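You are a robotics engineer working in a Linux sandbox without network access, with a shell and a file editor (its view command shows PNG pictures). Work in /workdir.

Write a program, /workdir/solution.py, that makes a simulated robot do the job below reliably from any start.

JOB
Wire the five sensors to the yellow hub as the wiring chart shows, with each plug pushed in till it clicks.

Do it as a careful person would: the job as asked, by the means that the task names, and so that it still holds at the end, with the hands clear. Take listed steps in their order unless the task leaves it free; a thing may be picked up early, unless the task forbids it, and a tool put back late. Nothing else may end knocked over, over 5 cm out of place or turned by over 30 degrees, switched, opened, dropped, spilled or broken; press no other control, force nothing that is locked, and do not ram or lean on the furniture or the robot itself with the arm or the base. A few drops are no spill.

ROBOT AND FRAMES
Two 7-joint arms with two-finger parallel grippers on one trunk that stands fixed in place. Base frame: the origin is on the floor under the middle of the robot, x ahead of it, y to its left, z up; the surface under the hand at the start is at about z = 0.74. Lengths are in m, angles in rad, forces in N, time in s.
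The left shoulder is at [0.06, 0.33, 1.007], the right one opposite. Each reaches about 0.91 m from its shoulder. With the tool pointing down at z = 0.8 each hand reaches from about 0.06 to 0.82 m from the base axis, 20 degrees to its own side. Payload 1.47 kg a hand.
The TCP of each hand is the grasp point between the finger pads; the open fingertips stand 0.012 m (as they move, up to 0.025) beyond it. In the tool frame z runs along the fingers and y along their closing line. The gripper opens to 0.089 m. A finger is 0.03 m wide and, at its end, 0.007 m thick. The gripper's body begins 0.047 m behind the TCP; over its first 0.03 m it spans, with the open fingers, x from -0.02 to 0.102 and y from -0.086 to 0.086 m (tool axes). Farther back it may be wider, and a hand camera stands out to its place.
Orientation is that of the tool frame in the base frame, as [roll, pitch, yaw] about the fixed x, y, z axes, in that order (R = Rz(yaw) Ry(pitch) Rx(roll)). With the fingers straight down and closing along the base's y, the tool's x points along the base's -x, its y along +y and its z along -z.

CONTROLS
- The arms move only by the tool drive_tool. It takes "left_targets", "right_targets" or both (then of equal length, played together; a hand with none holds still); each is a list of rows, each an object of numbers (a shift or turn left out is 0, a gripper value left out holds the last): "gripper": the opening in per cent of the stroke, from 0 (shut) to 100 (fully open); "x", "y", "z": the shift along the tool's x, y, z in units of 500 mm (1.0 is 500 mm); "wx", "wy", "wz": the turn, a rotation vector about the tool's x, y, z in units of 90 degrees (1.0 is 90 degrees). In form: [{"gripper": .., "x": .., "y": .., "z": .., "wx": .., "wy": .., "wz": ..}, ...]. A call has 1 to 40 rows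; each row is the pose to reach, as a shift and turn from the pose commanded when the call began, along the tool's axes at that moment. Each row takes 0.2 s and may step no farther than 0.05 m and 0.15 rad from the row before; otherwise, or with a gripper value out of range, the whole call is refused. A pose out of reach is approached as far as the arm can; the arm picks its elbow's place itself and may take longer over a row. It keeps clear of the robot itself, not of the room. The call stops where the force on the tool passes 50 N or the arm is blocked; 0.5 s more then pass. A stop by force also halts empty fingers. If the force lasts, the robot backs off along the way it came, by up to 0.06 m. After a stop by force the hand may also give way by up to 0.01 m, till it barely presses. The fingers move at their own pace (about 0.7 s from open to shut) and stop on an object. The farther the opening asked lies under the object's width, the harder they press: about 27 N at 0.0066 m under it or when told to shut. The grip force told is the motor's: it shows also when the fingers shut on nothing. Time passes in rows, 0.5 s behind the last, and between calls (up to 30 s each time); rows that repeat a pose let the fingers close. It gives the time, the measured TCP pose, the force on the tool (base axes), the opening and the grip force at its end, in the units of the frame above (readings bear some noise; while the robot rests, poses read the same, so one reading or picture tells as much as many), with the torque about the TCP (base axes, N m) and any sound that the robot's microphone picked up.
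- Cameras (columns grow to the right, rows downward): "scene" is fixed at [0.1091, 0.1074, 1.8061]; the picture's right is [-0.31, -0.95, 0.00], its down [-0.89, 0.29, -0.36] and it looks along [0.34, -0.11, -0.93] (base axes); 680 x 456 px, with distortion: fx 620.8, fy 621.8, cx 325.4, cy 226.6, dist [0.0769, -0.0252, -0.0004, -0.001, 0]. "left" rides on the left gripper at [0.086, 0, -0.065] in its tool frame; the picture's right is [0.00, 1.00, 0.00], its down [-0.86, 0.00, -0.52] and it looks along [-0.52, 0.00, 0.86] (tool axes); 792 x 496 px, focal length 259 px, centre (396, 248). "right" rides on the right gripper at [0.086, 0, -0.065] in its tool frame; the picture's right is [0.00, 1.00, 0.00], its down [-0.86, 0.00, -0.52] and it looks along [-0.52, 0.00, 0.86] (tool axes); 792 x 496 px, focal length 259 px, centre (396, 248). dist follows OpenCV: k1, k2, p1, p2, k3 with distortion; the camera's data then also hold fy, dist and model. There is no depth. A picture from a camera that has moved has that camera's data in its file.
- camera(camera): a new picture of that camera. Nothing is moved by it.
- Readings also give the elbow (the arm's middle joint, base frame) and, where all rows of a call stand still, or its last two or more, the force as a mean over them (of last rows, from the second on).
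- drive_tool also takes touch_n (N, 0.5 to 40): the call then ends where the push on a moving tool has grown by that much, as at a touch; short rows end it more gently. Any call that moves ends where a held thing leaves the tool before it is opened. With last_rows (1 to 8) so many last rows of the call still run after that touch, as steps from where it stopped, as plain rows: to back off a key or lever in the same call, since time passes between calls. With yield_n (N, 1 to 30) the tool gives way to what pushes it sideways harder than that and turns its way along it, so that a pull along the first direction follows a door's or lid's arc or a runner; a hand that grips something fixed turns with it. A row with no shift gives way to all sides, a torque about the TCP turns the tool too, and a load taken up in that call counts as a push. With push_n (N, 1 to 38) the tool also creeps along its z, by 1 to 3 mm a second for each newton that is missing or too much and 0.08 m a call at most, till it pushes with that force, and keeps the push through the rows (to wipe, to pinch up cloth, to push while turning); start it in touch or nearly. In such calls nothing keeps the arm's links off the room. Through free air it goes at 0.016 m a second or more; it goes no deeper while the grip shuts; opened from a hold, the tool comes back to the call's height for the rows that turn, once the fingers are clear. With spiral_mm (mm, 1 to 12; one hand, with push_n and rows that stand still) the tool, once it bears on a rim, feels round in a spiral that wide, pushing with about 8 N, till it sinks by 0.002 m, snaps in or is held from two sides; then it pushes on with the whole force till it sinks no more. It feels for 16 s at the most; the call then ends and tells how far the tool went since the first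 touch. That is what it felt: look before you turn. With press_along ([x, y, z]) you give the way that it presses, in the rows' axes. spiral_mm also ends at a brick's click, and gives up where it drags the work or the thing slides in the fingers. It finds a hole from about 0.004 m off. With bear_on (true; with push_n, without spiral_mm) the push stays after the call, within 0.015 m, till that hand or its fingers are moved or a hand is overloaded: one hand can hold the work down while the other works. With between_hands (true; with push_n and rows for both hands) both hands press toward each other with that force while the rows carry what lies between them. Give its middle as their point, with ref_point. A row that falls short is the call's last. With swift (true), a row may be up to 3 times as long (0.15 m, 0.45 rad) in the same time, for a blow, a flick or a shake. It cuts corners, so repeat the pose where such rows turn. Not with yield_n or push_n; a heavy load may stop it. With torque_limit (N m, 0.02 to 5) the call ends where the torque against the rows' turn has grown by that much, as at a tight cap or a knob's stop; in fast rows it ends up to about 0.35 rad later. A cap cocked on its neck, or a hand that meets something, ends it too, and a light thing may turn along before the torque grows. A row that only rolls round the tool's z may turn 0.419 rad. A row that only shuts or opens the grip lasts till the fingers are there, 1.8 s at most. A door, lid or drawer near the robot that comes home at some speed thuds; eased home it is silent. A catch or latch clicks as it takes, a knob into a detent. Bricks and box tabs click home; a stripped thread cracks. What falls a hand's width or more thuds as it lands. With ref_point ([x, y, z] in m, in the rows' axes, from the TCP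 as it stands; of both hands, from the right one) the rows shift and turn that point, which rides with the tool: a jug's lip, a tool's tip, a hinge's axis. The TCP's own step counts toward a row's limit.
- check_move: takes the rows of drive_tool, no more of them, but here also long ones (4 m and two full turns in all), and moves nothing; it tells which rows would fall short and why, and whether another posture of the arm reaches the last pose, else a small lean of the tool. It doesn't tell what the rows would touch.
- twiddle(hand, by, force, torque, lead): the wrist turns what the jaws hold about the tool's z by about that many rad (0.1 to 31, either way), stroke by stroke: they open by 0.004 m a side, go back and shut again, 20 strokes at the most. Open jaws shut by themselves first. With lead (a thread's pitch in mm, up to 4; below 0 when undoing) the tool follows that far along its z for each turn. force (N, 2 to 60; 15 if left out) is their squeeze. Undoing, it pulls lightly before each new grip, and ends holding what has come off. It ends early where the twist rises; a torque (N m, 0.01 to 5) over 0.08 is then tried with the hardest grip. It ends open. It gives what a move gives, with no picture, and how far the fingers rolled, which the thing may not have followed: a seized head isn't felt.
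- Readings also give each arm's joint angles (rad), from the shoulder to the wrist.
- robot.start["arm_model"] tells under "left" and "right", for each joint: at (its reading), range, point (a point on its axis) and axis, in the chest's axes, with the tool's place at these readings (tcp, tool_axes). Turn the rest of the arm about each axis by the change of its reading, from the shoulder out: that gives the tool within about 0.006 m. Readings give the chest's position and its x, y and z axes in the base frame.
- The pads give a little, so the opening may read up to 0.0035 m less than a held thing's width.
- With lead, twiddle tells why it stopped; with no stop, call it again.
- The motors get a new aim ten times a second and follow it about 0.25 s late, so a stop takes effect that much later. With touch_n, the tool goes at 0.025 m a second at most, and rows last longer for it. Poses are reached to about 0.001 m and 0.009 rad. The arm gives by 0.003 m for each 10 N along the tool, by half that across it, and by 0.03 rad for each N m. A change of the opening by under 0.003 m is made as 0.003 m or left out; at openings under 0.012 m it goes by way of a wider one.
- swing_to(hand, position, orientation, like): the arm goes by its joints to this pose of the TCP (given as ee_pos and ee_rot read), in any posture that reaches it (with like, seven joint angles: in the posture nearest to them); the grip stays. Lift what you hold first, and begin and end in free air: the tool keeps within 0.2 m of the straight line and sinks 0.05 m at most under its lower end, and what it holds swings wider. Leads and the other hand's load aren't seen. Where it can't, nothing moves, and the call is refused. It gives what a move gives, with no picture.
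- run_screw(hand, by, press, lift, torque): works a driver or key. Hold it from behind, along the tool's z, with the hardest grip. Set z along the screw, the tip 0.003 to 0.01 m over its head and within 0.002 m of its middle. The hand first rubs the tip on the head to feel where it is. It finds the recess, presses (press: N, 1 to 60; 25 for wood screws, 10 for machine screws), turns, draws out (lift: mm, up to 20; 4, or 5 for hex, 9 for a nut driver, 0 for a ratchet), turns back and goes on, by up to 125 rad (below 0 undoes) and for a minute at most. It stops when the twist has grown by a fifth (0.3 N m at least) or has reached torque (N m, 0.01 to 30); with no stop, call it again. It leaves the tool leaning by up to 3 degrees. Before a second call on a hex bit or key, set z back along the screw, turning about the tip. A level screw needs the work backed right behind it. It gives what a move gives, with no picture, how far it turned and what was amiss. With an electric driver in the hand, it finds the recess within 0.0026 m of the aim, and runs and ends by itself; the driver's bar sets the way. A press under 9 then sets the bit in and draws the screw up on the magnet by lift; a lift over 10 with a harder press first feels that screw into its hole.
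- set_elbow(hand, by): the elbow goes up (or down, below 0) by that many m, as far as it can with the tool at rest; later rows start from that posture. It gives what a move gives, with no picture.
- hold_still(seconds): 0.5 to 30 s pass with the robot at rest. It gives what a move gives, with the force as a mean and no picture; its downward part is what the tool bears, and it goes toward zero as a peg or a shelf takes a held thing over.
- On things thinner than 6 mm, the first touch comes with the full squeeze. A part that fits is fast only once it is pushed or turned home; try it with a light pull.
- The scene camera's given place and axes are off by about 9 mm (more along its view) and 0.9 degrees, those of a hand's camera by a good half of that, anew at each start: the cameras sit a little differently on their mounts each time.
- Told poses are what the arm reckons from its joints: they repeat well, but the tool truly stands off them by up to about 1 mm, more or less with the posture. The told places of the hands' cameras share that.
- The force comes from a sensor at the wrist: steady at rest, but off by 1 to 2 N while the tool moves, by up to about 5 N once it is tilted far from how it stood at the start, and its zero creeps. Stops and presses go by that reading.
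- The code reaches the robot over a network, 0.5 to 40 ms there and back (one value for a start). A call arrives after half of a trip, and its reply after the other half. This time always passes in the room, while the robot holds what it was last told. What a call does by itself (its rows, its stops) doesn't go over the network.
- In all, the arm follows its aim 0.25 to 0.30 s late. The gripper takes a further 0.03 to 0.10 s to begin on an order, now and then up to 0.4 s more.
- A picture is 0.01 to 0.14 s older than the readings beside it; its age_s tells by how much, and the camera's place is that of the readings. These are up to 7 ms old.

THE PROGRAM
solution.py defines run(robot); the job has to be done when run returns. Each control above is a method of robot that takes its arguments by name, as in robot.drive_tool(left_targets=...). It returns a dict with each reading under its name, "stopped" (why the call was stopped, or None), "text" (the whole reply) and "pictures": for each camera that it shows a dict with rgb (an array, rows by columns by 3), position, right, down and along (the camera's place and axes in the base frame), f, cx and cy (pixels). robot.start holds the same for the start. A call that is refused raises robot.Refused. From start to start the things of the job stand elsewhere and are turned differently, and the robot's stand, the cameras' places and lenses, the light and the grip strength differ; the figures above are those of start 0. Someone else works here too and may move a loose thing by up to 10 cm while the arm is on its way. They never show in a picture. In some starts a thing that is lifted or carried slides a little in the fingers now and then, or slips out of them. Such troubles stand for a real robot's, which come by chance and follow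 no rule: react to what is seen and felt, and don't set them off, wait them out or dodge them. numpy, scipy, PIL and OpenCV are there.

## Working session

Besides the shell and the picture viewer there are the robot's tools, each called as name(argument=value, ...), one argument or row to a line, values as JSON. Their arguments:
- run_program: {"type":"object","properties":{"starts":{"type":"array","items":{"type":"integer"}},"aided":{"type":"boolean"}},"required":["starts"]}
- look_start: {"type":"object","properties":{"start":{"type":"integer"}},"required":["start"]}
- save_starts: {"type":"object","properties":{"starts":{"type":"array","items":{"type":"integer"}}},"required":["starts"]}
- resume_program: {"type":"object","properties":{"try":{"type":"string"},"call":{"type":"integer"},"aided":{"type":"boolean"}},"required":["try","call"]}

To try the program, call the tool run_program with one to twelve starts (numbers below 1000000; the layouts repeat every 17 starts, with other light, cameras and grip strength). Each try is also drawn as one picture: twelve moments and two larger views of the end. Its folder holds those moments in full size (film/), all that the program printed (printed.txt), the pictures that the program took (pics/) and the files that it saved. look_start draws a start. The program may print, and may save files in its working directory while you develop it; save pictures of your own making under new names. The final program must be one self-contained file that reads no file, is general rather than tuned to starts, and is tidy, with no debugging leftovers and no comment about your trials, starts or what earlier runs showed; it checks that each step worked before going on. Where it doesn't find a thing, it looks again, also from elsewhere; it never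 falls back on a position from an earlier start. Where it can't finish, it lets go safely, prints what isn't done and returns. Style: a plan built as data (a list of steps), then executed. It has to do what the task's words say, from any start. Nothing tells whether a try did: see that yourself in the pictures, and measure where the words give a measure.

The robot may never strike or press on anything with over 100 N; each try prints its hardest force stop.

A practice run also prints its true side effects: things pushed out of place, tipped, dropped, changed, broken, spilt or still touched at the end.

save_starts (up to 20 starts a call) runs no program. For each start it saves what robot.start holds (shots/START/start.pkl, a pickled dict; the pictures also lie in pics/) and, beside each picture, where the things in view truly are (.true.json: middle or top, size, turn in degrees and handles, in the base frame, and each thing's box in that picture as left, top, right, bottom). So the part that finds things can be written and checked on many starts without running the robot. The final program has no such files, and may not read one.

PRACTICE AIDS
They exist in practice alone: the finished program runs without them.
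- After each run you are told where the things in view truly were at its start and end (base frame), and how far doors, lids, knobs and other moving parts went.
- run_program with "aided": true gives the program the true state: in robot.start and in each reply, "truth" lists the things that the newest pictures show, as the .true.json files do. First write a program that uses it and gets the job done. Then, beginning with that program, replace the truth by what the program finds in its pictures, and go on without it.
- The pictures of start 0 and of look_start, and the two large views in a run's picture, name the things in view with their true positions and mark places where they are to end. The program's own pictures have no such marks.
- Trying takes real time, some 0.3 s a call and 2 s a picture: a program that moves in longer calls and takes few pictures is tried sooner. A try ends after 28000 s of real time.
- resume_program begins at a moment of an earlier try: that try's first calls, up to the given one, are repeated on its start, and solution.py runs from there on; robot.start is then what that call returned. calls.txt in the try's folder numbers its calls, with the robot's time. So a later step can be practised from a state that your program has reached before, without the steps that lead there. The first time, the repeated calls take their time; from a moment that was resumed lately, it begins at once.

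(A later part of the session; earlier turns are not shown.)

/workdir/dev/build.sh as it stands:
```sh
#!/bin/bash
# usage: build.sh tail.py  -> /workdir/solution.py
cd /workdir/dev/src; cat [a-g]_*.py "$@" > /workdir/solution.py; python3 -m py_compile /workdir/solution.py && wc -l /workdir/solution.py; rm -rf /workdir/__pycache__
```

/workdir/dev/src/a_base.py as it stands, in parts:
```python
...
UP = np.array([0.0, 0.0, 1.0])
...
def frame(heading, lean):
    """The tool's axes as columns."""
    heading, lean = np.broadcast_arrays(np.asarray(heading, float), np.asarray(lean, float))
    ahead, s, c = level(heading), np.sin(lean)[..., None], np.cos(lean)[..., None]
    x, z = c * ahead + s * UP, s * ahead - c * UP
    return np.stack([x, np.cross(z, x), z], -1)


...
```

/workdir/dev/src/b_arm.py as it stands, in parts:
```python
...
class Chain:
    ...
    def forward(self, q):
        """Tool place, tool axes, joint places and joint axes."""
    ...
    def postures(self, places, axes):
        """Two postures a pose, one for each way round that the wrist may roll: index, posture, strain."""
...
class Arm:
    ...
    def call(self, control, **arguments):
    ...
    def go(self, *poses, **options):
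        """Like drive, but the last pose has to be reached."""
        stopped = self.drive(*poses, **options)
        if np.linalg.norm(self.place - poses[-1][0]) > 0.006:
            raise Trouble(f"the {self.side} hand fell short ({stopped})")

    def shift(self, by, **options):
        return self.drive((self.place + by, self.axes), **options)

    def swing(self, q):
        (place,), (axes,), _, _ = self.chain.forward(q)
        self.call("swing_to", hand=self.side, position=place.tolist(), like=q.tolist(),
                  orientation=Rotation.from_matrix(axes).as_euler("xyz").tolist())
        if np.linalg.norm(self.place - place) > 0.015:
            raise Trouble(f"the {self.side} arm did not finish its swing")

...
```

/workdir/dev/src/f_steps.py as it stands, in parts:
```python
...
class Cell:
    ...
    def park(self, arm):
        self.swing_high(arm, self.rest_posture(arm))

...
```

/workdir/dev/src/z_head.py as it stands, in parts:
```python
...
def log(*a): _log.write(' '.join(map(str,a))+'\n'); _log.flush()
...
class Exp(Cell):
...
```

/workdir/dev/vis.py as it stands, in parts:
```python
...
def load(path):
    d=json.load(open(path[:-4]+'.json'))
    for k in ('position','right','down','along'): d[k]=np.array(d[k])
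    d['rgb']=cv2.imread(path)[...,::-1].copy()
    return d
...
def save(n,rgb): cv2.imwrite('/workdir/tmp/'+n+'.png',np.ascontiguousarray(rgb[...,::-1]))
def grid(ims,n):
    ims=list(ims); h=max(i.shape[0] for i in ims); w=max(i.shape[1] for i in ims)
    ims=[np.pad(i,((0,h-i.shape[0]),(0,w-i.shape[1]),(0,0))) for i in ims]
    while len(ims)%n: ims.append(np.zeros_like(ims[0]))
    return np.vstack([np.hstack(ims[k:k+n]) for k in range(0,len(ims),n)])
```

run_program(
  starts=[0,13,2,10,12,15,6,7],
  aided=true,
)

```text
start 0: the program ran to its end; ended at 69 s after 66 calls; force stops 0; side effects: sw purple lead b is still touched; picture: runs/011_start0/film.png
truly, at the start (base frame, m): yellow lead middle [0.615, 0.423, 0.743]; yellow plug middle [0.479, 0.429, 0.747], turned -83.0 degrees; yellow plug middle [0.485, 0.383, 0.747], turned -83.0 degrees; orange lead middle [0.499, 0.304, 0.743]; orange plug middle [0.362, 0.31, 0.747], turned -83.0 degrees; orange plug middle [0.368, 0.265, 0.747], turned -83.0 degrees; green lead middle [0.53, 0.172, 0.743]; green plug middle [0.397, 0.203, 0.747], turned -94.0 degrees; green plug middle [0.394, 0.158, 0.747], turned -94.0 degrees; purple lead middle [0.57, -0.336, 0.743]; purple plug middle [0.444, -0.285, 0.747], turned -103.0 degrees; purple plug middle [0.434, -0.329, 0.747], turned -103.0 degrees; blue lead middle [0.569, -0.47, 0.743]; blue plug middle [0.451, -0.401, 0.747], turned -111.0 degrees; blue plug middle [0.435, -0.444, 0.747], turned -111.0 degrees; wiring chart middle [0.757, -0.09, 0.873], turned -92.0 degrees
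truly, at the end (base frame, m): yellow lead middle [0.615, 0.423, 0.743]; yellow plug middle [0.479, 0.429, 0.747], turned -83.0 degrees; yellow plug middle [0.485, 0.383, 0.747], turned -83.0 degrees; orange lead middle [0.499, 0.304, 0.743]; orange plug middle [0.362, 0.31, 0.747], turned -83.0 degrees; orange plug middle [0.368, 0.265, 0.747], turned -83.0 degrees; green lead middle [0.53, 0.172, 0.743]; green plug middle [0.397, 0.203, 0.747], turned -94.0 degrees; green plug middle [0.394, 0.158, 0.747], turned -94.0 degrees; purple lead middle [0.564, -0.189, 0.779]; purple plug middle [0.514, -0.369, 0.748], turned 156.0 degrees; purple plug middle [0.546, -0.151, 0.82], turned 57.0 degrees; blue lead middle [0.569, -0.47, 0.743]; blue plug middle [0.451, -0.401, 0.747], turned -111.0 degrees; wiring chart middle [0.757, -0.09, 0.873], turned -92.0 degrees

start 13: the program ran to its end; ended at 79 s after 76 calls; force stops 0; side effects: sw green lead a is still touched; picture: runs/011_start13/film.png
truly, at the start (base frame, m): yellow lead middle [0.631, 0.338, 0.743]; yellow plug middle [0.507, 0.394, 0.747], turned -105.0 degrees; yellow plug middle [0.495, 0.349, 0.747], turned -105.0 degrees; orange lead middle [0.584, 0.215, 0.744]; orange plug middle [0.464, 0.278, 0.747], turned -104.0 degrees; orange plug middle [0.449, 0.234, 0.747], turned -105.0 degrees; green lead middle [0.647, 0.189, 0.744]; green plug middle [0.513, 0.168, 0.748], turned -73.0 degrees; green plug middle [0.525, 0.125, 0.747], turned -72.0 degrees; purple lead middle [0.599, -0.308, 0.743]; purple plug middle [0.461, -0.319, 0.747], turned -66.0 degrees; purple plug middle [0.479, -0.361, 0.747], turned -66.0 degrees; blue lead middle [0.629, -0.441, 0.743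]; blue plug middle [0.493, -0.454, 0.747], turned -75.0 degrees; blue plug middle [0.505, -0.498, 0.747], turned -75.0 degrees
truly, at the end (base frame, m): yellow lead middle [0.631, 0.338, 0.743]; yellow plug middle [0.507, 0.394, 0.747], turned -105.0 degrees; yellow plug middle [0.495, 0.349, 0.747], turned -105.0 degrees; orange lead middle [0.582, 0.217, 0.743]; orange plug middle [0.462, 0.282, 0.748], turned -105.0 degrees; orange plug middle [0.447, 0.236, 0.748], turned -108.0 degrees; green lead middle [0.652, 0.027, 0.795]; green plug middle [0.594, -0.049, 0.821], turned -96.0 degrees; green plug middle [0.54, 0.155, 0.748], turned -137.0 degrees; purple lead middle [0.599, -0.308, 0.743]; purple plug middle [0.461, -0.319, 0.747], turned -66.0 degrees; purple plug middle [0.479, -0.361, 0.747], turned -66.0 degrees; blue lead middle [0.629, -0.441, 0.743]; blue plug middle [0.493, -0.454, 0.747], turned -75.0 degrees; blue plug middle [0.505, -0.498, 0.747], turned -75.0 degrees; wiring chart middle [0.843, -0.21, 0.873], turned -95.0 degrees

start 2: the program ran to its end; ended at 64 s after 46 calls; force stops 0; side effects: sw green lead b is still touched; picture: runs/011_start2/film.png
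truly, at the start (base frame, m): yellow lead middle [0.636, 0.255, 0.743]; yellow plug middle [0.5, 0.268, 0.747], turned -85.0 degrees; yellow plug middle [0.504, 0.222, 0.747], turned -85.0 degrees; orange lead middle [0.534, 0.201, 0.744]; orange plug middle [0.406, 0.24, 0.747], turned -68.0 degrees; orange plug middle [0.423, 0.198, 0.747], turned -68.0 degrees; green lead middle [0.531, 0.091, 0.743]; green plug middle [0.401, 0.131, 0.747], turned -97.0 degrees; green plug middle [0.395, 0.086, 0.747], turned -97.0 degrees; purple lead middle [0.623, -0.458, 0.743]; purple plug middle [0.508, -0.385, 0.747], turned -112.0 degrees; purple plug middle [0.49, -0.427, 0.747], turned -112.0 degrees; blue lead middle [0.642, -0.567, 0.743]; blue plug middle [0.522, -0.501, 0.747], turned -109.0 degrees; blue plug middle [0.507, -0.544, 0.747], turned -109.0 degrees; wiring chart middle [0.835, -0.219, 0.873], turned -74.0 degrees
truly, at the end (base frame, m): yellow lead middle [0.636, 0.255, 0.743]; yellow plug middle [0.5, 0.268, 0.747], turned -85.0 degrees; yellow plug middle [0.504, 0.222, 0.747], turned -85.0 degrees; orange lead middle [0.534, 0.201, 0.744]; orange plug middle [0.406, 0.24, 0.747], turned -68.0 degrees; orange plug middle [0.423, 0.198, 0.747], turned -68.0 degrees; green lead middle [0.521, 0.0, 0.794]; green plug middle [0.363, 0.032, 0.748], turned -85.0 degrees; green plug middle [0.486, -0.012, 0.825], turned 151.0 degrees; purple lead middle [0.623, -0.458, 0.743]; purple plug middle [0.508, -0.385, 0.747], turned -112.0 degrees; purple plug middle [0.49, -0.427, 0.747], turned -112.0 degrees; blue lead middle [0.642, -0.567, 0.743]; blue plug middle [0.522, -0.501, 0.747], turned -109.0 degrees; blue plug middle [0.507, -0.544, 0.747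], turned -109.0 degrees; wiring chart middle [0.835, -0.219, 0.873], turned -74.0 degrees

start 10: the program ran to its end; ended at 63 s after 46 calls; force stops 0; side effects: sw green lead b is still touched; picture: runs/011_start10/film.png
truly, at the start (base frame, m): yellow lead middle [0.626, 0.312, 0.744]; yellow plug middle [0.484, 0.314, 0.747], turned -86.0 degrees; yellow plug middle [0.503, 0.269, 0.747], turned -84.0 degrees; orange lead middle [0.687, 0.267, 0.744]; orange plug middle [0.582, 0.189, 0.747], turned -40.0 degrees; orange plug middle [0.601, 0.158, 0.747], turned -47.0 degrees; green lead middle [0.592, 0.146, 0.743]; green plug middle [0.456, 0.138, 0.747], turned -77.0 degrees; green plug middle [0.466, 0.094, 0.747], turned -77.0 degrees; purple lead middle [0.68, -0.474, 0.743]; purple plug middle [0.567, -0.397, 0.747], turned -114.0 degrees; purple plug middle [0.549, -0.436, 0.748], turned -111.0 degrees; blue lead middle [0.583, -0.485, 0.744]; blue plug middle [0.438, -0.498, 0.747], turned -75.0 degrees; blue plug middle [0.47, -0.544, 0.747], turned -80.0 degrees; wiring chart middle [0.878, -0.073, 0.873], turned -73.0 degrees
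truly, at the end (base frame, m): yellow lead middle [0.62, 0.282, 0.745]; yellow plug middle [0.484, 0.313, 0.748], turned -94.0 degrees; yellow plug middle [0.487, 0.252, 0.748], turned -90.0 degrees; orange lead middle [0.675, 0.202, 0.744]; orange plug middle [0.545, 0.176, 0.748], turned -49.0 degrees; green lead middle [0.631, 0.024, 0.792]; green plug middle [0.462, 0.09, 0.748], turned -98.0 degrees; green plug middle [0.645, -0.1, 0.821], turned -103.0 degrees; purple lead middle [0.68, -0.474, 0.743]; purple plug middle [0.567, -0.397, 0.747], turned -114.0 degrees; purple plug middle [0.549, -0.436, 0.748], turned -111.0 degrees; blue lead middle [0.583, -0.485, 0.744]; blue plug middle [0.438, -0.498, 0.747], turned -75.0 degrees; blue plug middle [0.47, -0.544, 0.747], turned -80.0 degrees; wiring chart middle [0.878, -0.073, 0.873], turned -73.0 degrees

start 12: the program crashed; ended at 18 s after 11 calls; force stops 0; side effects: sw green lead a is still touched; picture: runs/011_start12/film.png
truly, at the start (base frame, m): yellow lead middle [0.688, 0.287, 0.744]; yellow plug middle [0.581, 0.373, 0.747], turned -120.0 degrees; yellow plug middle [0.561, 0.335, 0.747], turned -117.0 degrees; orange lead middle [0.67, 0.244, 0.744]; orange plug middle [0.528, 0.264, 0.747], turned -94.0 degrees; orange plug middle [0.545, 0.215, 0.747], turned -91.0 degrees; green lead middle [0.611, 0.132, 0.743]; green plug middle [0.477, 0.159, 0.747], turned -91.0 degrees; green plug middle [0.476, 0.113, 0.747], turned -91.0 degrees; purple lead middle [0.702, -0.319, 0.743]; purple plug middle [0.567, -0.339, 0.747], turned -72.0 degrees; purple plug middle [0.581, -0.382, 0.748], turned -71.0 degrees; blue lead middle [0.632, -0.391, 0.743]; blue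 plug middle [0.501, -0.357, 0.747], turned -95.0 degrees; blue plug middle [0.497, -0.403, 0.747], turned -95.0 degrees
truly, at the end (base frame, m): yellow lead middle [0.688, 0.287, 0.744]; yellow plug middle [0.581, 0.373, 0.747], turned -120.0 degrees; yellow plug middle [0.561, 0.335, 0.747], turned -117.0 degrees; orange lead middle [0.67, 0.244, 0.744]; orange plug middle [0.528, 0.264, 0.747], turned -94.0 degrees; orange plug middle [0.545, 0.215, 0.747], turned -91.0 degrees; green lead middle [0.61, 0.132, 0.763]; green plug middle [0.481, 0.152, 0.812], turned -92.0 degrees; green plug middle [0.476, 0.111, 0.747], turned -91.0 degrees; purple lead middle [0.702, -0.319, 0.743]; purple plug middle [0.567, -0.339, 0.747], turned -72.0 degrees; purple plug middle [0.581, -0.382, 0.748], turned -71.0 degrees; blue lead middle [0.632, -0.391, 0.743]; blue plug middle [0.501, -0.357, 0.747], turned -95.0 degrees; blue plug middle [0.497, -0.403, 0.747], turned -95.0 degrees
Traceback (most recent call last):
  File "solution.py", line 637, in run
    c.carry(arm,held,seats.q[j],seat_pose(held,top+0.02*UP,heading),0.81)
    ~~~~~~~^^^^^^^^^^^^^^^^^^^^^^^^^^^^^^^^^^^^^^^^^^^^^^^^^^^^^^^^^^^^^^
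  File "solution.py", line 476, in carry
    arm.go(*poses, goal, step=0.03)
    ~~~~~~^^^^^^^^^^^^^^^^^^^^^^^^^
  File "solution.py", line 219, in go
    raise Trouble(f"the {self.side} hand fell short ({stopped})")
<run_path>.Trouble: the left hand fell short (None)

start 15: the program crashed; ended at 64 s after 53 calls; force stops 0; side effects: sw green lead b is still touched; picture: runs/011_start15/film.png
truly, at the start (base frame, m): yellow lead middle [0.681, 0.396, 0.743]; yellow plug middle [0.546, 0.377, 0.747], turned -72.0 degrees; yellow plug middle [0.56, 0.334, 0.747], turned -72.0 degrees; orange lead middle [0.725, 0.18, 0.743]; orange plug middle [0.606, 0.246, 0.747], turned -109.0 degrees; orange plug middle [0.591, 0.203, 0.747], turned -109.0 degrees; green lead middle [0.615, 0.211, 0.749]; green plug middle [0.482, 0.186, 0.747], turned -67.0 degrees; green plug middle [0.499, 0.144, 0.747], turned -67.0 degrees; purple lead middle [0.699, -0.446, 0.746]; purple plug middle [0.603, -0.349, 0.747], turned -127.0 degrees; purple plug middle [0.58, -0.383, 0.747], turned -121.0 degrees; blue lead middle [0.702, -0.47, 0.744]; blue plug middle [0.566, -0.438, 0.747], turned -99.0 degrees; blue plug middle [0.571, -0.482, 0.747], turned -99.0 degrees
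truly, at the end (base frame, m): yellow lead middle [0.681, 0.396, 0.743]; yellow plug middle [0.546, 0.377, 0.747], turned -72.0 degrees; yellow plug middle [0.56, 0.334, 0.747], turned -72.0 degrees; orange lead middle [0.724, 0.159, 0.743]; orange plug middle [0.606, 0.246, 0.748], turned -109.0 degrees; orange plug middle [0.583, 0.092, 0.748], turned -76.0 degrees; green lead middle [0.675, 0.102, 0.797]; green plug middle [0.499, 0.178, 0.748], turned -112.0 degrees; green plug middle [0.697, -0.003, 0.825], turned -110.0 degrees; purple lead middle [0.699, -0.446, 0.746]; blue lead middle [0.702, -0.47, 0.744]; wiring chart middle [0.927, -0.228, 0.873], turned -111.0 degrees
Traceback (most recent call last):
  File "solution.py", line 648, in run
    arm.go((place,axes),step=0.01); arm.go((place,axes))
    ~~~~~~^^^^^^^^^^^^^^^^^^^^^^^^
  File "solution.py", line 219, in go
    raise Trouble(f"the {self.side} hand fell short ({stopped})")
<run_path>.Trouble: the left hand fell short (None)

start 6: the program ran to its end; ended at 38 s after 31 calls; force stops 0; side effects: none; picture: runs/011_start6/film.png
truly, at the start (base frame, m): yellow lead middle [0.68, 0.479, 0.743]; yellow plug middle [0.545, 0.5, 0.747], turned -89.0 degrees; yellow plug middle [0.546, 0.454, 0.747], turned -89.0 degrees; orange lead middle [0.674, 0.394, 0.743]; orange plug middle [0.538, 0.377, 0.747], turned -73.0 degrees; orange plug middle [0.552, 0.333, 0.747], turned -73.0 degrees; green lead middle [0.637, 0.285, 0.743]; green plug middle [0.502, 0.269, 0.747], turned -74.0 degrees; green plug middle [0.514, 0.226, 0.747], turned -74.0 degrees; purple lead middle [0.725, -0.231, 0.743]; purple plug middle [0.589, -0.245, 0.747], turned -74.0 degrees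; purple plug middle [0.602, -0.289, 0.747], turned -74.0 degrees; blue lead middle [0.616, -0.305, 0.743]; blue plug middle [0.479, -0.321, 0.747], turned -52.0 degrees; blue plug middle [0.508, -0.357, 0.747], turned -52.0 degrees
truly, at the end (base frame, m): yellow lead middle [0.68, 0.479, 0.743]; yellow plug middle [0.545, 0.5, 0.747], turned -89.0 degrees; yellow plug middle [0.546, 0.454, 0.747], turned -89.0 degrees; orange lead middle [0.674, 0.394, 0.743]; orange plug middle [0.538, 0.377, 0.747], turned -73.0 degrees; orange plug middle [0.552, 0.333, 0.747], turned -73.0 degrees; green lead middle [0.687, 0.192, 0.75]; green plug middle [0.509, 0.194, 0.748], turned -79.0 degrees; green plug middle [0.704, 0.031, 0.781], turned -27.0 degrees; purple lead middle [0.725, -0.231, 0.743]; blue lead middle [0.616, -0.305, 0.743]; blue plug middle [0.479, -0.321, 0.747], turned -52.0 degrees; blue plug middle [0.508, -0.357, 0.747], turned -52.0 degrees; wiring chart middle [0.924, 0.077, 0.873], turned -92.0 degrees

start 7: the program ran to its end; ended at 40 s after 31 calls; force stops 0; side effects: none; picture: runs/011_start7/film.png
truly, at the start (base frame, m): yellow lead middle [0.54, 0.361, 0.748]; yellow plug middle [0.451, 0.461, 0.747], turned -129.0 degrees; yellow plug middle [0.422, 0.425, 0.747], turned -129.0 degrees; orange lead middle [0.65, 0.409, 0.743]; orange plug middle [0.517, 0.378, 0.747], turned -67.0 degrees; orange plug middle [0.535, 0.336, 0.747], turned -67.0 degrees; green lead middle [0.586, 0.299, 0.743]; green plug middle [0.45, 0.292, 0.747], turned -77.0 degrees; green plug middle [0.46, 0.248, 0.747], turned -77.0 degrees; purple lead middle [0.608, -0.221, 0.743]; purple plug middle [0.472, -0.216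, 0.747], turned -83.0 degrees; purple plug middle [0.478, -0.261, 0.747], turned -83.0 degrees; blue lead middle [0.553, -0.382, 0.743]; blue plug middle [0.431, -0.322, 0.747], turned -107.0 degrees; blue plug middle [0.418, -0.366, 0.747], turned -107.0 degrees
truly, at the end (base frame, m): yellow lead middle [0.413, 0.221, 0.757]; yellow plug middle [0.365, 0.056, 0.748], turned -143.0 degrees; yellow plug middle [0.412, 0.415, 0.748], turned 1.0 degrees; orange lead middle [0.647, 0.405, 0.743]; orange plug middle [0.517, 0.378, 0.748], turned -67.0 degrees; orange plug middle [0.529, 0.329, 0.748], turned -64.0 degrees; green lead middle [0.584, 0.298, 0.743]; green plug middle [0.447, 0.29, 0.748], turned -75.0 degrees; green plug middle [0.459, 0.247, 0.748], turned -79.0 degrees; purple lead middle [0.608, -0.221, 0.743]; purple plug middle [0.472, -0.216, 0.747], turned -83.0 degrees; purple plug middle [0.478, -0.261, 0.747], turned -83.0 degrees; blue lead middle [0.553, -0.382, 0.743]; blue plug middle [0.431, -0.322, 0.747], turned -107.0 degrees; blue plug middle [0.418, -0.366, 0.747], turned -107.0 degrees; wiring chart middle [0.816, -0.115, 0.873], turned -92.0 degrees
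```

```bash
cd /workdir/runs; for s in 0 13; do grep -v "pic \|gripped\|held\| out " 011_start$s/log.txt | head -30 | sed 's/  */ /g; s/\[ /[/g; s/ \]/]/g'; grep RESULT 011_start$s/log.txt | tr -d '\n'; echo; done
```

```text
layout 0
mode A heading 330.0 socket [0.544 -0.15 0.783]
offset (0, 0) t 25.1
 over tip [1. -0.7 3.2] true [3. -1. 3.] tilt 1 lean -30.0 F [0. 0. 0.] M [0. 0. 0.] gf 27.0 
 touch tip [0.7 -0.4 0.1] true [3. -1. -1.] tilt 1 lean -30.0 F [-0.1 -0.1 0.7] M [0.01 -0.04 0.] gf 26.9 stopped in row 4 (right hand): the force on the tool changed by as much as was asked; the commanded pose now lies on the row's line, as far along as the tool got
 F7 tip [0.7 -0.3 0.1] true [2. 0. -1.] tilt 1 lean -30.1 F [-0. -2.3 6.1] M [-0.07 0.09 0.02] gf 26.9 
 F12 tip [0.6 -0.3 0.1] true [2. 0. -1.] tilt 1 lean -30.0 F [0.4 -2.8 9.6] M [-0.07 0.11 0.02] gf 27.3 
 F16 tip [0.2 0.1 -0.] true [2. 0. -1.] tilt 2 lean -30.0 F [-0. -3.7 14.5] M [-0.19 0.18 0.09] gf 27.4 
 F20 tip [-1.8 0.8 -0.7] true [1. 0. -1.] tilt 5 lean -30.2 F [-1.3 -5.1 17.8] M [-0.21 0.27 0.09] gf 27.0 
 F24 tip [-1.7 0.8 -1.5] true [1. 0. -1.] tilt 5 lean -30.5 F [-4. -5.3 22.2] M [-0.21 0.42 0.07] gf 27.1 
 RESULT False
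offset (1, 0) t 34.2
 over tip [0.9 0.5 3.1] true [3. 1. 4.] tilt 5 lean -29.9 F [0. 0. 0.] M [0. 0. 0.] gf 27.6 
 touch tip [0.9 0.4 -0.9] true [3. 1. 0.] tilt 5 lean -29.9 F [-0. 0.2 0.6] M [-0.02 0.03 0.01] gf 26.7 stopped in row 5 (right hand): the force on the tool changed by as much as was asked; the commanded pose now lies on the row's line, as far along as the tool got
 F7 tip [0.9 0.5 -0.9] true [3. 1. -1.] tilt 5 lean -30.1 F [-1.2 0.1 5.9] M [-0.03 0.15 0.02] gf 26.8 
 F12 tip [1. 0.4 -0.9] true [3. -0. -1.] tilt 5 lean -30.2 F [-2.2 -0.8 9.8] M [-0.08 0.26 0.05] gf 27.0 
 F16 tip [1. 0.1 -1.1] true [3. -0. -1.] tilt 5 lean -30.2 F [-2.3 -0.9 14.3] M [-0.04 0.33 0.01] gf 26.5 
 F20 tip [1.2 0. -1.2] true [3. -0. -1.] tilt 4 lean -30.3 F [-3. -0.6 19.2] M [-0.07 0.46 0.] gf 26.6 
 F24 tip [2.2 0.1 -1.4] true [3. -0. 0.] tilt 3 lean -30.2 F [-1.3 0.9 21.4] M [-0.02 0.45 -0.04] gf 27.2 
 RESULT False
offset (-1, 0) t 43.3
 over tip [-0.2 0.6 3.3] true [2. 1. 4.] tilt 5 lean -29.9 F [0. 0. 0.] M [0. 0. 0.] gf 26.4 
 touch tip [-0.5 0.5 -1.1] true [1. 0. -1.] tilt 5 lean -29.9 F [0.2 0. -0.2] M [0.02 0.07 0.] gf 27.1 stopped in row 5 (right hand): the force on the tool changed by as much as was asked; the commanded pose now lies on the row's line, as far along as the tool got
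 F7 tip [-0.5 0.5 -1.1] true [1. 0. -1.] tilt 5 lean -29.9 F [-0.3 -0.6 5.3] M [-0.05 0.09 0.03] gf 27.0 
 F12 tip [-0.5 0.6 -1.1] true [1. 0. -1.] tilt 5 lean -29.9 F [-0.3 -0.2 10.] M [-0.04 0.15 0.03] gf 27.2 
 F16 tip [-0.6 0.5 -1.1] true [1. 0. -1.] tilt 5 lean -29.8 F [0. 0.6 14.4] M [-0.04 0.27 0.02] gf 26.9 
 F20 tip [-2.7 0.3 -1.8] true [-0. -0. -1.] tilt 9 lean -30.2 F [-1.3 0.7 17.4] M [0.03 0.31 -0.01] gf 27.0 
 F24 tip [-3.2 0.6 -2.5] true [-0. -0. -1.] tilt 9 lean -30.6 F [-4.7 0.9 23.5] M [0.04 0.52 -0.01] gf 26.6 
 RESULT False
offset (0, 1) t 52.4
  RESULT False  RESULT False  RESULT False  RESULT False  RESULT False
layout 13
mode A heading 160.0 socket [0.594 -0.05 0.783]
offset (0, 0) t 21.6
 over tip [-0.5 -0.1 2.4] true [-1. -0. 3.] tilt 1 lean -30.0 F [0. 0. 0.] M [0. 0. 0.] gf 28.4 
 touch tip [-0.6 -0.3 -3.1] true [-1. -0. -3.] tilt 2 lean -30.0 F [-0.4 -0. 0.3] M [0.02 0.02 -0.01] gf 28.5 stopped in row 6 (left hand): the force on the tool changed by as much as was asked; the commanded pose now lies on the row's line, as far along as the tool got
 F7 tip [-0.7 -0.2 -3.4] true [-1. -0. -3.] tilt 1 lean -30.3 F [0.4 -1.3 3.6] M [-0.02 0.02 0.01] gf 27.8 
 F12 tip [-0.4 -0.3 -4.3] true [0. 0. -4.] tilt 1 lean -30.6 F [-0.8 -1.7 5.9] M [-0.03 0.11 0.01] gf 27.7 
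 F16 tip [-0.4 0. -6.4] true [0. 0. -6.] tilt 1 lean -30.9 F [-2.6 -1.8 7.2] M [-0.09 0.16 0.04] gf 28.1 
 F20 tip [-0.6 0.3 -7.7] true [0. 0. -7.] tilt 0 lean -31.5 F [-2.1 -3. 12.8] M [-0.11 0.27 0.03] gf 27.9 
 F24 tip [1.6 0.5 -12.2] true [1. 0. -11.] tilt 4 lean -31.6 F [-2.7 -2.5 13.4] M [-0.08 0.28 0.04] gf 27.8 snap 
 RESULT True
offset (1, 0) t 34.2
 over tip [0.4 -0.2 2.9] true [1. -1. 3.] tilt 5 lean -30.0 F [0. 0. 0.] M [0. 0. 0.] gf 28.2 
 touch tip [0.5 -0.5 -0.8] true [1. -1. -1.] tilt 5 lean -30.0 F [-0.7 0.4 1.1] M [-0.05 -0.05 0.02] gf 27.9 stopped in row 5 (left hand): the force on the tool changed by as much as was asked; the commanded pose now lies on the row's line, as far along as the tool got
 F7 tip [0.5 -0.4 -0.7] true [1. -1. -1.] tilt 5 lean -30.2 F [-0.4 -0.3 3.7] M [-0.06 -0.02 0.02] gf 28.2 
 F12 tip [0.2 -0.5 -0.8] true [1. -1. -1.] tilt 5 lean -30.5 F [0.9 -2.1 8.5] M [-0.12 -0. 0.04] gf 27.8 
 F16 tip [-0. -0.3 -0.8] true [1. -1. -1.] tilt 5 lean -30.9 F [0.3 -3.4 11.5] M [-0.17 0.06 0.05] gf 27.6 
 F20 tip [-0.3 -0.1 -0.8] true [1. -1. -1.] tilt 5 lean -31.5 F [-2.7 -4.4 14.7] M [-0.22 0.25 0.07] gf 27.9 
 F24 tip [0.9 0.1 -0.9] true [2. -0. -1.] tilt 3 lean -32.1 F [-4. -5.6 18.7] M [-0.26 0.43 0.09] gf 28.3 
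 RESULT False
offset (-1, 0) t 44.4
 over tip [-1.4 0.6 2.6] true [-2. 0. 3.] tilt 1 lean -29.9 F [0. 0. 0.] M [0. 0. 0.] gf 27.9 
 touch tip [-1.5 0.6 -0.6] true [-2. 0. 0.] tilt 1 lean -29.9 F [0. -0.4 0.6] M [0.05 -0. -0.04] gf 27.8 stopped in row 5 (left hand): the force on the tool changed by as much as was asked; the commanded pose now lies on the row's line, as far along as the tool got
 F7 tip [-1.5 0.7 -0.6] true [-2. 0. 0.] tilt 1 lean -30.2 F [1. -0.2 4.4] M [0.06 0.02 -0.03] gf 27.8 
 F12 tip [-1.5 0.4 -1.] true [-2. 0. -1.] tilt 1 lean -30.6 F [0.7 0.5 7.1] M [0.07 0.1 -0.04] gf 27.7 
 F16 tip [-1.6 0.2 -1.1] true [-2. -1. -1.] tilt 2 lean -31.1 F [0.7 1.3 10.9] M [0.09 0.22 -0.06] gf 28.3 
 F20 tip [-1.3 -0. -1.] true [-2. -1. -1.] tilt 2 lean -31.7 F [-0.5 2. 14.8] M [0.12 0.36 -0.1] gf 28.1 
 F24 tip [-1.2 -0.1 -1.1] true [-2. -1. -1.] tilt 3 lean -32.0 F [1.5 2.3 19.6] M [0.05 0.43 -0.06] gf 28.2 
 RESULT False
offset (0, 1) t 55.5
  RESULT True  RESULT False  RESULT False  RESULT False  RESULT False
```

```bash
cd /workdir/runs; for s in 2 10 15 6; do grep -v "pic \|gripped\|held\| out \| over \|RESULT\|offset" 011_start$s/log.txt | head -13 | sed 's/  */ /g; s/\[ /[/g; s/ \]/]/g; s/M \[.*\] gf//' | cut -c1-110; done; tail -3 011_start12/calls.txt | cut -c1-300; tail -3 011_start15/log.txt
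```

```text
layout 2
mode Y heading 59.99999999999999 socket [0.484 -0.014 0.788]
 touch tip [-0.1 0.2 -2.7] true [1. 1. -2.] tilt 2 lean -30.3 F [-0.3 -0.2 0.4]  27.8 stopped in row 6 (right 
 yield tip [0. 0.4 -7.1] true [1. 0. -7.] tilt 3 lean -31.4 F [-1.5 1. 13.6]  28.2 
 touch tip [1. -0.6 -1.2] true [2. -1. -1.] tilt 1 lean -29.7 F [-0.2 -0.2 0.4]  28.1 stopped in row 5 (right 
 yield tip [1. -0.1 -6.6] true [1. 0. -6.] tilt 4 lean -30.8 F [0.2 0.7 10.5]  27.8 
 touch tip [-0.4 0. -3.4] true [-0. 0. -3.] tilt 1 lean -30.1 F [0.1 -0. 0.7]  27.6 stopped in row 6 (right ha
 yield tip [-0.1 0.2 -7.8] true [1. 0. -7.] tilt 2 lean -30.9 F [-0.7 1. 12.9]  28.0 
 touch tip [-0.7 -0.1 -1.9] true [-0. 0. -2.] tilt 0 lean -30.1 F [-0.5 -0.5 0.4]  28.3 stopped in row 6 (righ
 yield tip [-0.8 0.3 -6.7] true [1. 1. -7.] tilt 1 lean -31.2 F [-1.4 -0.2 11.2]  27.6 
 touch tip [0.4 -0.6 -1.5] true [1. 0. -1.] tilt 2 lean -30.0 F [0.2 -0.1 0.9]  27.6 stopped in row 5 (right h
 yield tip [0.2 -0.3 -1.1] true [2. -1. -1.] tilt 1 lean -31.6 F [-0.3 0.7 18.5]  28.0 
layout 10
mode Y heading 160.0 socket [0.644 -0.1 0.783]
 touch tip [0.1 0.5 -0.9] true [1. 0. -1.] tilt 2 lean -30.1 F [-0.2 0.9 0.5]  27.8 stopped in row 5 (left han
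 yield tip [-0.1 0.7 -5.2] true [1. 0. -6.] tilt 2 lean -30.2 F [2.6 -0.1 8.9]  28.0 
 touch tip [0.9 -0.3 -1.2] true [1. -1. -1.] tilt 4 lean -30.1 F [0.3 0. 0.3]  27.9 stopped in row 5 (left han
 yield tip [0.8 0.1 -5.8] true [1. -1. -6.] tilt 4 lean -30.7 F [3.2 -1. 9.4]  28.2 
 touch tip [-1. 0.2 -1.4] true [-1. -0. -1.] tilt 5 lean -30.1 F [-0. 0.4 0.7]  27.8 stopped in row 5 (left ha
 yield tip [-1.5 0.4 -1.4] true [-1. -0. -1.] tilt 6 lean -31.2 F [2.1 -0.4 12.5]  28.1 
 touch tip [-0.2 0.6 -1.1] true [0. 0. -1.] tilt 8 lean -30.0 F [0. -0.3 0.6]  28.2 stopped in row 5 (left han
 yield tip [-0.3 0.8 -0.9] true [0. 0. -1.] tilt 9 lean -31.3 F [0.6 -0.4 11.1]  27.5 
 touch tip [-0.2 0.5 -1.3] true [0. 0. -1.] tilt 8 lean -30.1 F [-0. 0.1 0.3]  27.8 stopped in row 4 (left han
 yield tip [-0.4 0.6 -1.3] true [0. 0. -1.] tilt 9 lean -31.1 F [4.5 -1.5 13.5]  28.2 
layout 15
mode P heading 170.0 socket [0.694 0. 0.783]
 touch tip [-0.3 -0.1 -1.4] true [0. 0. -2.] tilt 1 lean -30.3 F [-0.7 0.1 0.3]  27.5 stopped in row 5 (left h
 push tip [-4.8 0.2 -7.2] true [-2. -0. -7.] tilt 6 lean -31.9 F [5.9 -3.1 20.6]  28.3 
 touch tip [1.3 -0.6 -1.5] true [1. -1. -2.] tilt 3 lean -29.8 F [-0.5 0. 0.1]  28.0 stopped in row 4 (left ha
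 push tip [-3.9 0. -7.6] true [-2. -0. -7.] tilt 5 lean -31.3 F [6.9 -3.4 21.3]  27.5 
 touch tip [-0.7 0.9 -0.9] true [0. 1. -1.] tilt 6 lean -30.1 F [0.1 0.2 0.9]  27.9 stopped in row 5 (left han
 push tip [-5.9 1.4 -0.8] true [-4. 1. 0.] tilt 1 lean -31.7 F [6.3 -2. 20.7]  28.0 
 touch tip [0.2 -0.2 -0.9] true [1. 0. -1.] tilt 2 lean -30.1 F [-0.4 -0.1 0.1]  27.8 stopped in row 5 (left h
 push tip [-3.6 0.2 -9.] true [-1. -0. -9.] tilt 4 lean -31.2 F [8.1 -4.4 19.6]  27.7 
layout 6
mode D heading 170.0 socket [0.694 0.05 0.783]
 touch tip [-0.3 -0.4 -1.7] true [0. 0. -2.] tilt 1 lean -30.0 F [-0.2 -0.7 -0.1]  28.0 stopped in row 5 (left
 more tip [-0.3 -0.2 -2.2] true [0. 0. -2.] tilt 1 lean -30.2 F [0.3 -1.5 2.2]  27.9 
 open tip [-0.1 -0.1 -3.7] true [-9. 13. -14.] tilt 46 lean -30.1 F [0. -0.1 -0.1]  0.1 
 up tip [-19.5 0.1 28.] true [-13. 17. -26.] tilt 90 lean -29.9 F [0.2 0. 0.]  0.0 
 narrow tip [-19.9 -0.1 26.9] true [-13. 17. -26.] tilt 90 lean -30.0 F [0.1 0. 0.1]  0.1 
 width 0.007
 touch tip [-19.6 0.3 19.5] true [-13. 17. -26.] tilt 90 lean -30.0 F [0.2 -0.1 0.3]  0.1 
 F10 tip [-19.8 0.6 15.4] true [-13. 17. -26.] tilt 90 lean -30.0 F [-0.2 0.3 0.2]  0.0 
 F16 tip [-19. 0. 8.2] true [-13. 17. -26.] tilt 90 lean -30.0 F [-0.1 -0.2 0.1]  0.1 
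 F22 tip [-19.5 0.4 -2.] true [-13. 17. -26.] tilt 90 lean -30.0 F [0. -0.1 -0.1]  0.0 
 F28 tip [-19.7 -0.9 -14.1] true [-13. 17. -26.] tilt 90 lean -30.0 F [0.1 -0.1 0.2]  0.1 
9 15.1 s drive_tool
10 16.1 s drive_tool
11 17.7 s drive_tool
  push     tip [-3.6  0.2 -9. ] true [-1. -0. -9.] tilt 4 lean -31.2 F [ 8.1 -4.4 19.6] M [-0.13  0.11  0.08] gf 27.7  
  RESULT False
  out      tip [ 4.6 -0.6 -4.6] true [ 2. -1. -9.] tilt 5 lean -28.1 F [ -9.8   0.6 -21.6] M [ 0.05 -0.34 -0.01] gf 27.5  
```

```bash
cd /workdir
cd dev/src; cat > z_pos.py <<'E'
def run(robot):
    c=Exp(robot); c.t0=time.time(); arm=c.arms[0]; c.park(c.arms[1])
    rng=np.random.default_rng(0)
    for heading,p in ((170,[0.56,0.1,0.9]),(300,[0.45,0.1,0.9]),(110,[0.6,0.1,0.9])):
        axes=frame(np.radians(heading),np.radians(-30)); p=np.array(p)
        i,q,s=arm.chain.postures(p[None],axes[None]); arm.swing(q[s.argmin()])
        def pr(tag,goal): log(tag,np.round((arm.place-goal)*1e3,1),np.round(Rotation.from_matrix(arm.axes@axes.T).as_rotvec()*1e3,0),'fk',np.round((arm.chain.forward(arm.joints)[0][0]-arm.place)*1e3,1))
        pr('swing',p)
        for k in range(2):
            g=p+rng.normal(0,0.01,3)-0.02*UP*k
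            arm.go((g,axes),step=0.015); pr(' go  ',g)
            arm.call('hold_still',seconds=1); pr(' hold',g)
            for n in range(3):
                arm.shift(g-arm.place); pr('  fix',g)
            arm.call('hold_still',seconds=1); pr(' hold',g)
            arm.shift(-0.004*UP,step=0.002); pr(' down',g-0.004*UP)
    log(robot.drive_tool(left_targets=[{}]*3)['text'])
E
../build.sh z_head.py z_pos.py
```

```text
639 /workdir/solution.py
```

run_program(
  starts=[1],
)

```text
start 1: the program ran to its end; ended at 57 s after 47 calls; force stops 0; side effects: none; picture: runs/012_start1/film.png
truly, at the start (base frame, m): yellow lead middle [0.513, 0.473, 0.743]; yellow plug middle [0.378, 0.454, 0.747], turned -72.0 degrees; yellow plug middle [0.392, 0.41, 0.747], turned -72.0 degrees; orange lead middle [0.599, 0.38, 0.743]; orange plug middle [0.462, 0.379, 0.747], turned -80.0 degrees; orange plug middle [0.47, 0.334, 0.747], turned -80.0 degrees; green lead middle [0.611, 0.237, 0.743]; green plug middle [0.481, 0.278, 0.747], turned -98.0 degrees; green plug middle [0.475, 0.233, 0.747], turned -98.0 degrees; purple lead middle [0.656, -0.198, 0.743]; purple plug middle [0.521, -0.218, 0.747], turned -74.0 degrees; purple plug middle [0.536, -0.261, 0.747], turned -71.0 degrees; blue lead middle [0.522, -0.363, 0.743]; blue plug middle [0.39, -0.332, 0.747], turned -94.0 degrees; blue plug middle [0.387, -0.377, 0.747], turned -94.0 degrees
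truly, at the end (base frame, m): yellow lead middle [0.513, 0.473, 0.743]; yellow plug middle [0.378, 0.454, 0.747], turned -72.0 degrees; yellow plug middle [0.392, 0.41, 0.747], turned -72.0 degrees; orange lead middle [0.599, 0.38, 0.743]; orange plug middle [0.462, 0.379, 0.747], turned -80.0 degrees; orange plug middle [0.47, 0.334, 0.747], turned -80.0 degrees; green lead middle [0.611, 0.237, 0.743]; green plug middle [0.481, 0.278, 0.747], turned -98.0 degrees; green plug middle [0.475, 0.233, 0.747], turned -98.0 degrees; purple lead middle [0.656, -0.198, 0.743]; purple plug middle [0.521, -0.218, 0.747], turned -74.0 degrees; purple plug middle [0.536, -0.261, 0.747], turned -71.0 degrees; blue lead middle [0.522, -0.363, 0.743]; blue plug middle [0.39, -0.332, 0.747], turned -94.0 degrees; blue plug middle [0.387, -0.377, 0.747], turned -94.0 degrees; wiring chart middle [0.888, 0.077, 0.873], turned -86.0 degrees
```

```bash
cd /workdir/runs; cat 012_start1/log.txt | sed 's/  */ /g; s/\[ /[/g; s/ \]/]/g' | cut -c1-600
```

```text
swing [-0.6 -0.4 -0.5] [3. -2. 2.] fk [0. 1.3 -0.2]
 go [0.5 -0.3 0.5] [-4. 4. -1.] fk [-0.8 -0.3 -0.7]
 hold [0.7 0.2 0.7] [-4. 4. -1.] fk [-0.1 -0.1 0.6]
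 fix [0.7 0.1 -0.2] [-4. 4. 0.] fk [0. 1. -0.2]
 fix [-0.7 0.4 -0.4] [-4. 4. 0.] fk [-0.7 0.2 -0.9]
 fix [-0.1 -0.6 1.] [-4. 2. -1.] fk [-0.1 -0.2 -0.2]
 hold [-0.2 -0.5 0.8] [-4. 4. -1.] fk [0. -0.3 0.]
 down [-0.2 -0.3 -0.3] [-4. 4. 0.] fk [0.2 -0.5 0.8]
 go [-0. 0.3 1.] [2. -4. -0.] fk [-0.4 0.2 -0.7]
 hold [-0.1 0.3 0.9] [1. -4. 1.] fk [-0.1 0. 0.5]
 fix [-0.2 0.2 -0.] [1. -4. -1.] fk [0.4 0.7 -0.1]
 fix [0.6 -0.6 -0.1] [1. -4. 1.] fk [-0. 0.4 0.4]
 fix [-0.2 0.2 -0.2] [1. -4. -1.] fk [0.4 0.7 0.1]
 hold [-0.1 0.1 -0.] [1. -4. -1.] fk [-0.2 -0.3 -0.2]
 down [-0.2 -0. -0.4] [2. -4. -0.] fk [-0.3 0.6 -0.4]
swing [-0.2 0. 0.5] [-1. 2. 1.] fk [-0.4 0.7 -0.5]
 go [0.5 0.1 0.] [-1. 3. -0.] fk [-0.2 -0. -0.2]
 hold [0.2 -0.3 0.1] [-0. 1. -3.] fk [0.2 0.3 -0.]
 fix [0.3 -0.2 -1.1] [-1. 3. -2.] fk [-0.5 0.2 -0.5]
 fix [-0.4 0.9 0.2] [-0. 1. -3.] fk [-0.4 0. -0.2]
 fix [0.4 -0.3 0.1] [-1. 3. -2.] fk [0.2 0.2 0.7]
 hold [0.4 -0.2 0.2] [-1. 3. -2.] fk [-0.4 0.5 -0.]
 down [0.5 -0.4 -0.3] [-1. 3. -2.] fk [0.3 0.8 0.4]
 go [-0.5 0.4 0.2] [3. -5. -0.] fk [-0. -0.3 0.7]
 hold [-0.6 0.3 0.1] [3. -5. -0.] fk [-0.5 0.3 0.3]
 fix [0.2 -0.3 0.1] [5. -4. 1.] fk [-0.9 -0.6 -0.1]
 fix [0.2 -0.3 0.2] [3. -6. -1.] fk [-0.9 -0.6 -0.2]
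 fix [0.2 -0.3 0.2] [3. -6. -1.] fk [-0.9 -0.6 -0.2]
 hold [0.2 -0.3 0.2] [3. -6. -1.] fk [-0.9 -0.6 -0.2]
 down [0.1 -0.6 -0.5] [5. -4. -0.] fk [0.1 0.3 0.2]
swing [0.6 0.8 -0.2] [-1. -2. 1.] fk [-0. 0.1 0.3]
 go [-0.7 -0.8 0.3] [-1. -2. 1.] fk [-0.2 -0.4 0.3]
 hold [-0.6 -0.5 -0.1] [-1. 0. 1.] fk [0.1 0.1 0.9]
 fix [0.2 0.1 -0.] [-1. 0. 1.] fk [-0.2 0.2 0.4]
 fix [0.2 -0. -0.] [-1. 0. 1.] fk [-0.2 0.3 0.4]
 fix [0.2 -0. -0.] [-1. 0. 1.] fk [-0.2 0.3 0.4]
 hold [0.2 -0. -0.] [-1. 0. 1.] fk [-0.2 0.3 0.4]
 down [-0.4 -0.6 0.7] [-1. 0. 1.] fk [-0.4 -0.3 0.4]
 go [0.2 0.5 0.2] [-1. 0. -0.] fk [-0.4 -0.2 0.3]
 hold [-0.2 0.5 -0.] [-1. 0. 1.] fk [-0.3 0.3 -0.2]
 fix [0.5 -0.2 -0.2] [-1. 0. 1.] fk [0.2 0.6 0.6]
 fix [0.5 -0.1 -0.2] [-1. 0. 1.] fk [0.2 0.5 0.6]
 fix [-0.8 0. -0.1] [-1. 0. 1.] fk [-0. 0.1 0.2]
 hold [-1. -0.4 -0.1] [-1. 0. 1.] fk [-0.3 -0.6 0.2]
 down [-0.8 -0.2 0.6] [-1. 0. 1.] fk [0.4 0.8 0.]
clock: 57.3
left_ee_pos: [0.5918, 0.0944, 0.8735]
left_ee_rot: [-3.141, 0.524, 1.921]
left_force: [0.2, -0.6, -0.2]
left_mean force: [0.22, -0.5, -0.13]
left_wrist_torque: [0.08, 0.03, 0.0]
left_width: 0.0887
left_gripper_force: 0.1
left_joint angles: [0.501, 0.325, -0.188, 2.019, 0.85, 0.63, 1.592]
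left_elbow: [0.19, 0.2702, 1.268]
right_ee_pos: [0.3602, -0.4202, 1.0796]
right_ee_rot: [3.14, 0.003, 0.0]
right_force: [0.1, 0.2, -0.1]
right_mean force: [0.15, 0.22, -0.09]
right_wrist_torque: [-0.03, 0.02, 0.01]
right_width: 0.0887
right_gripper_force: 0.1
right_joint angles: [0.255, -0.616, -0.384, 2.22, -0.222, 1.506, -0.051]
right_elbow: [-0.061, -0.3821, 1.2741]
left joints allow a turn about the tool's z of: [5.934, -1.571]
chest position: [-0.0001, 0.0, 1.007]
chest axes: [[1.0, 0.0, 0.0], [0.0, 1.0, 0.0], [0.0, 0.0, 1.0]]
```

```bash
cd /workdir/dev; cat > ds.py <<'E'
from vis import *
def snaps(run):
    """pairs of (tag, side, picture, readings) of a run folder"""
    S=sorted(glob.glob(run+'/snap*.pkl')); F=sorted(f for f in glob.glob(run+'/pics/*.png') if 'scene' not in f and '/000_' not in f)
    for s,f in zip(S,F):
        tag,side,c,r=pickle.load(open(s,'rb')); p=load(f)
        assert np.allclose(p['position'],c['position'],atol=1e-3)
        yield tag,side,dict(c,rgb=p['rgb']),r
E
python3 -c "
from ds import *
ims=[]
for r in sorted(glob.glob('../runs/010_*')):
    for tag,side,c,rd in snaps(r):
        if tag=='hover': ims.append(cv2.resize(c['rgb'][235:405,351:441],None,fx=3,fy=3,interpolation=cv2.INTER_CUBIC))
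save('a',grid(ims[:12],6))"
```

```text
(no output)
```

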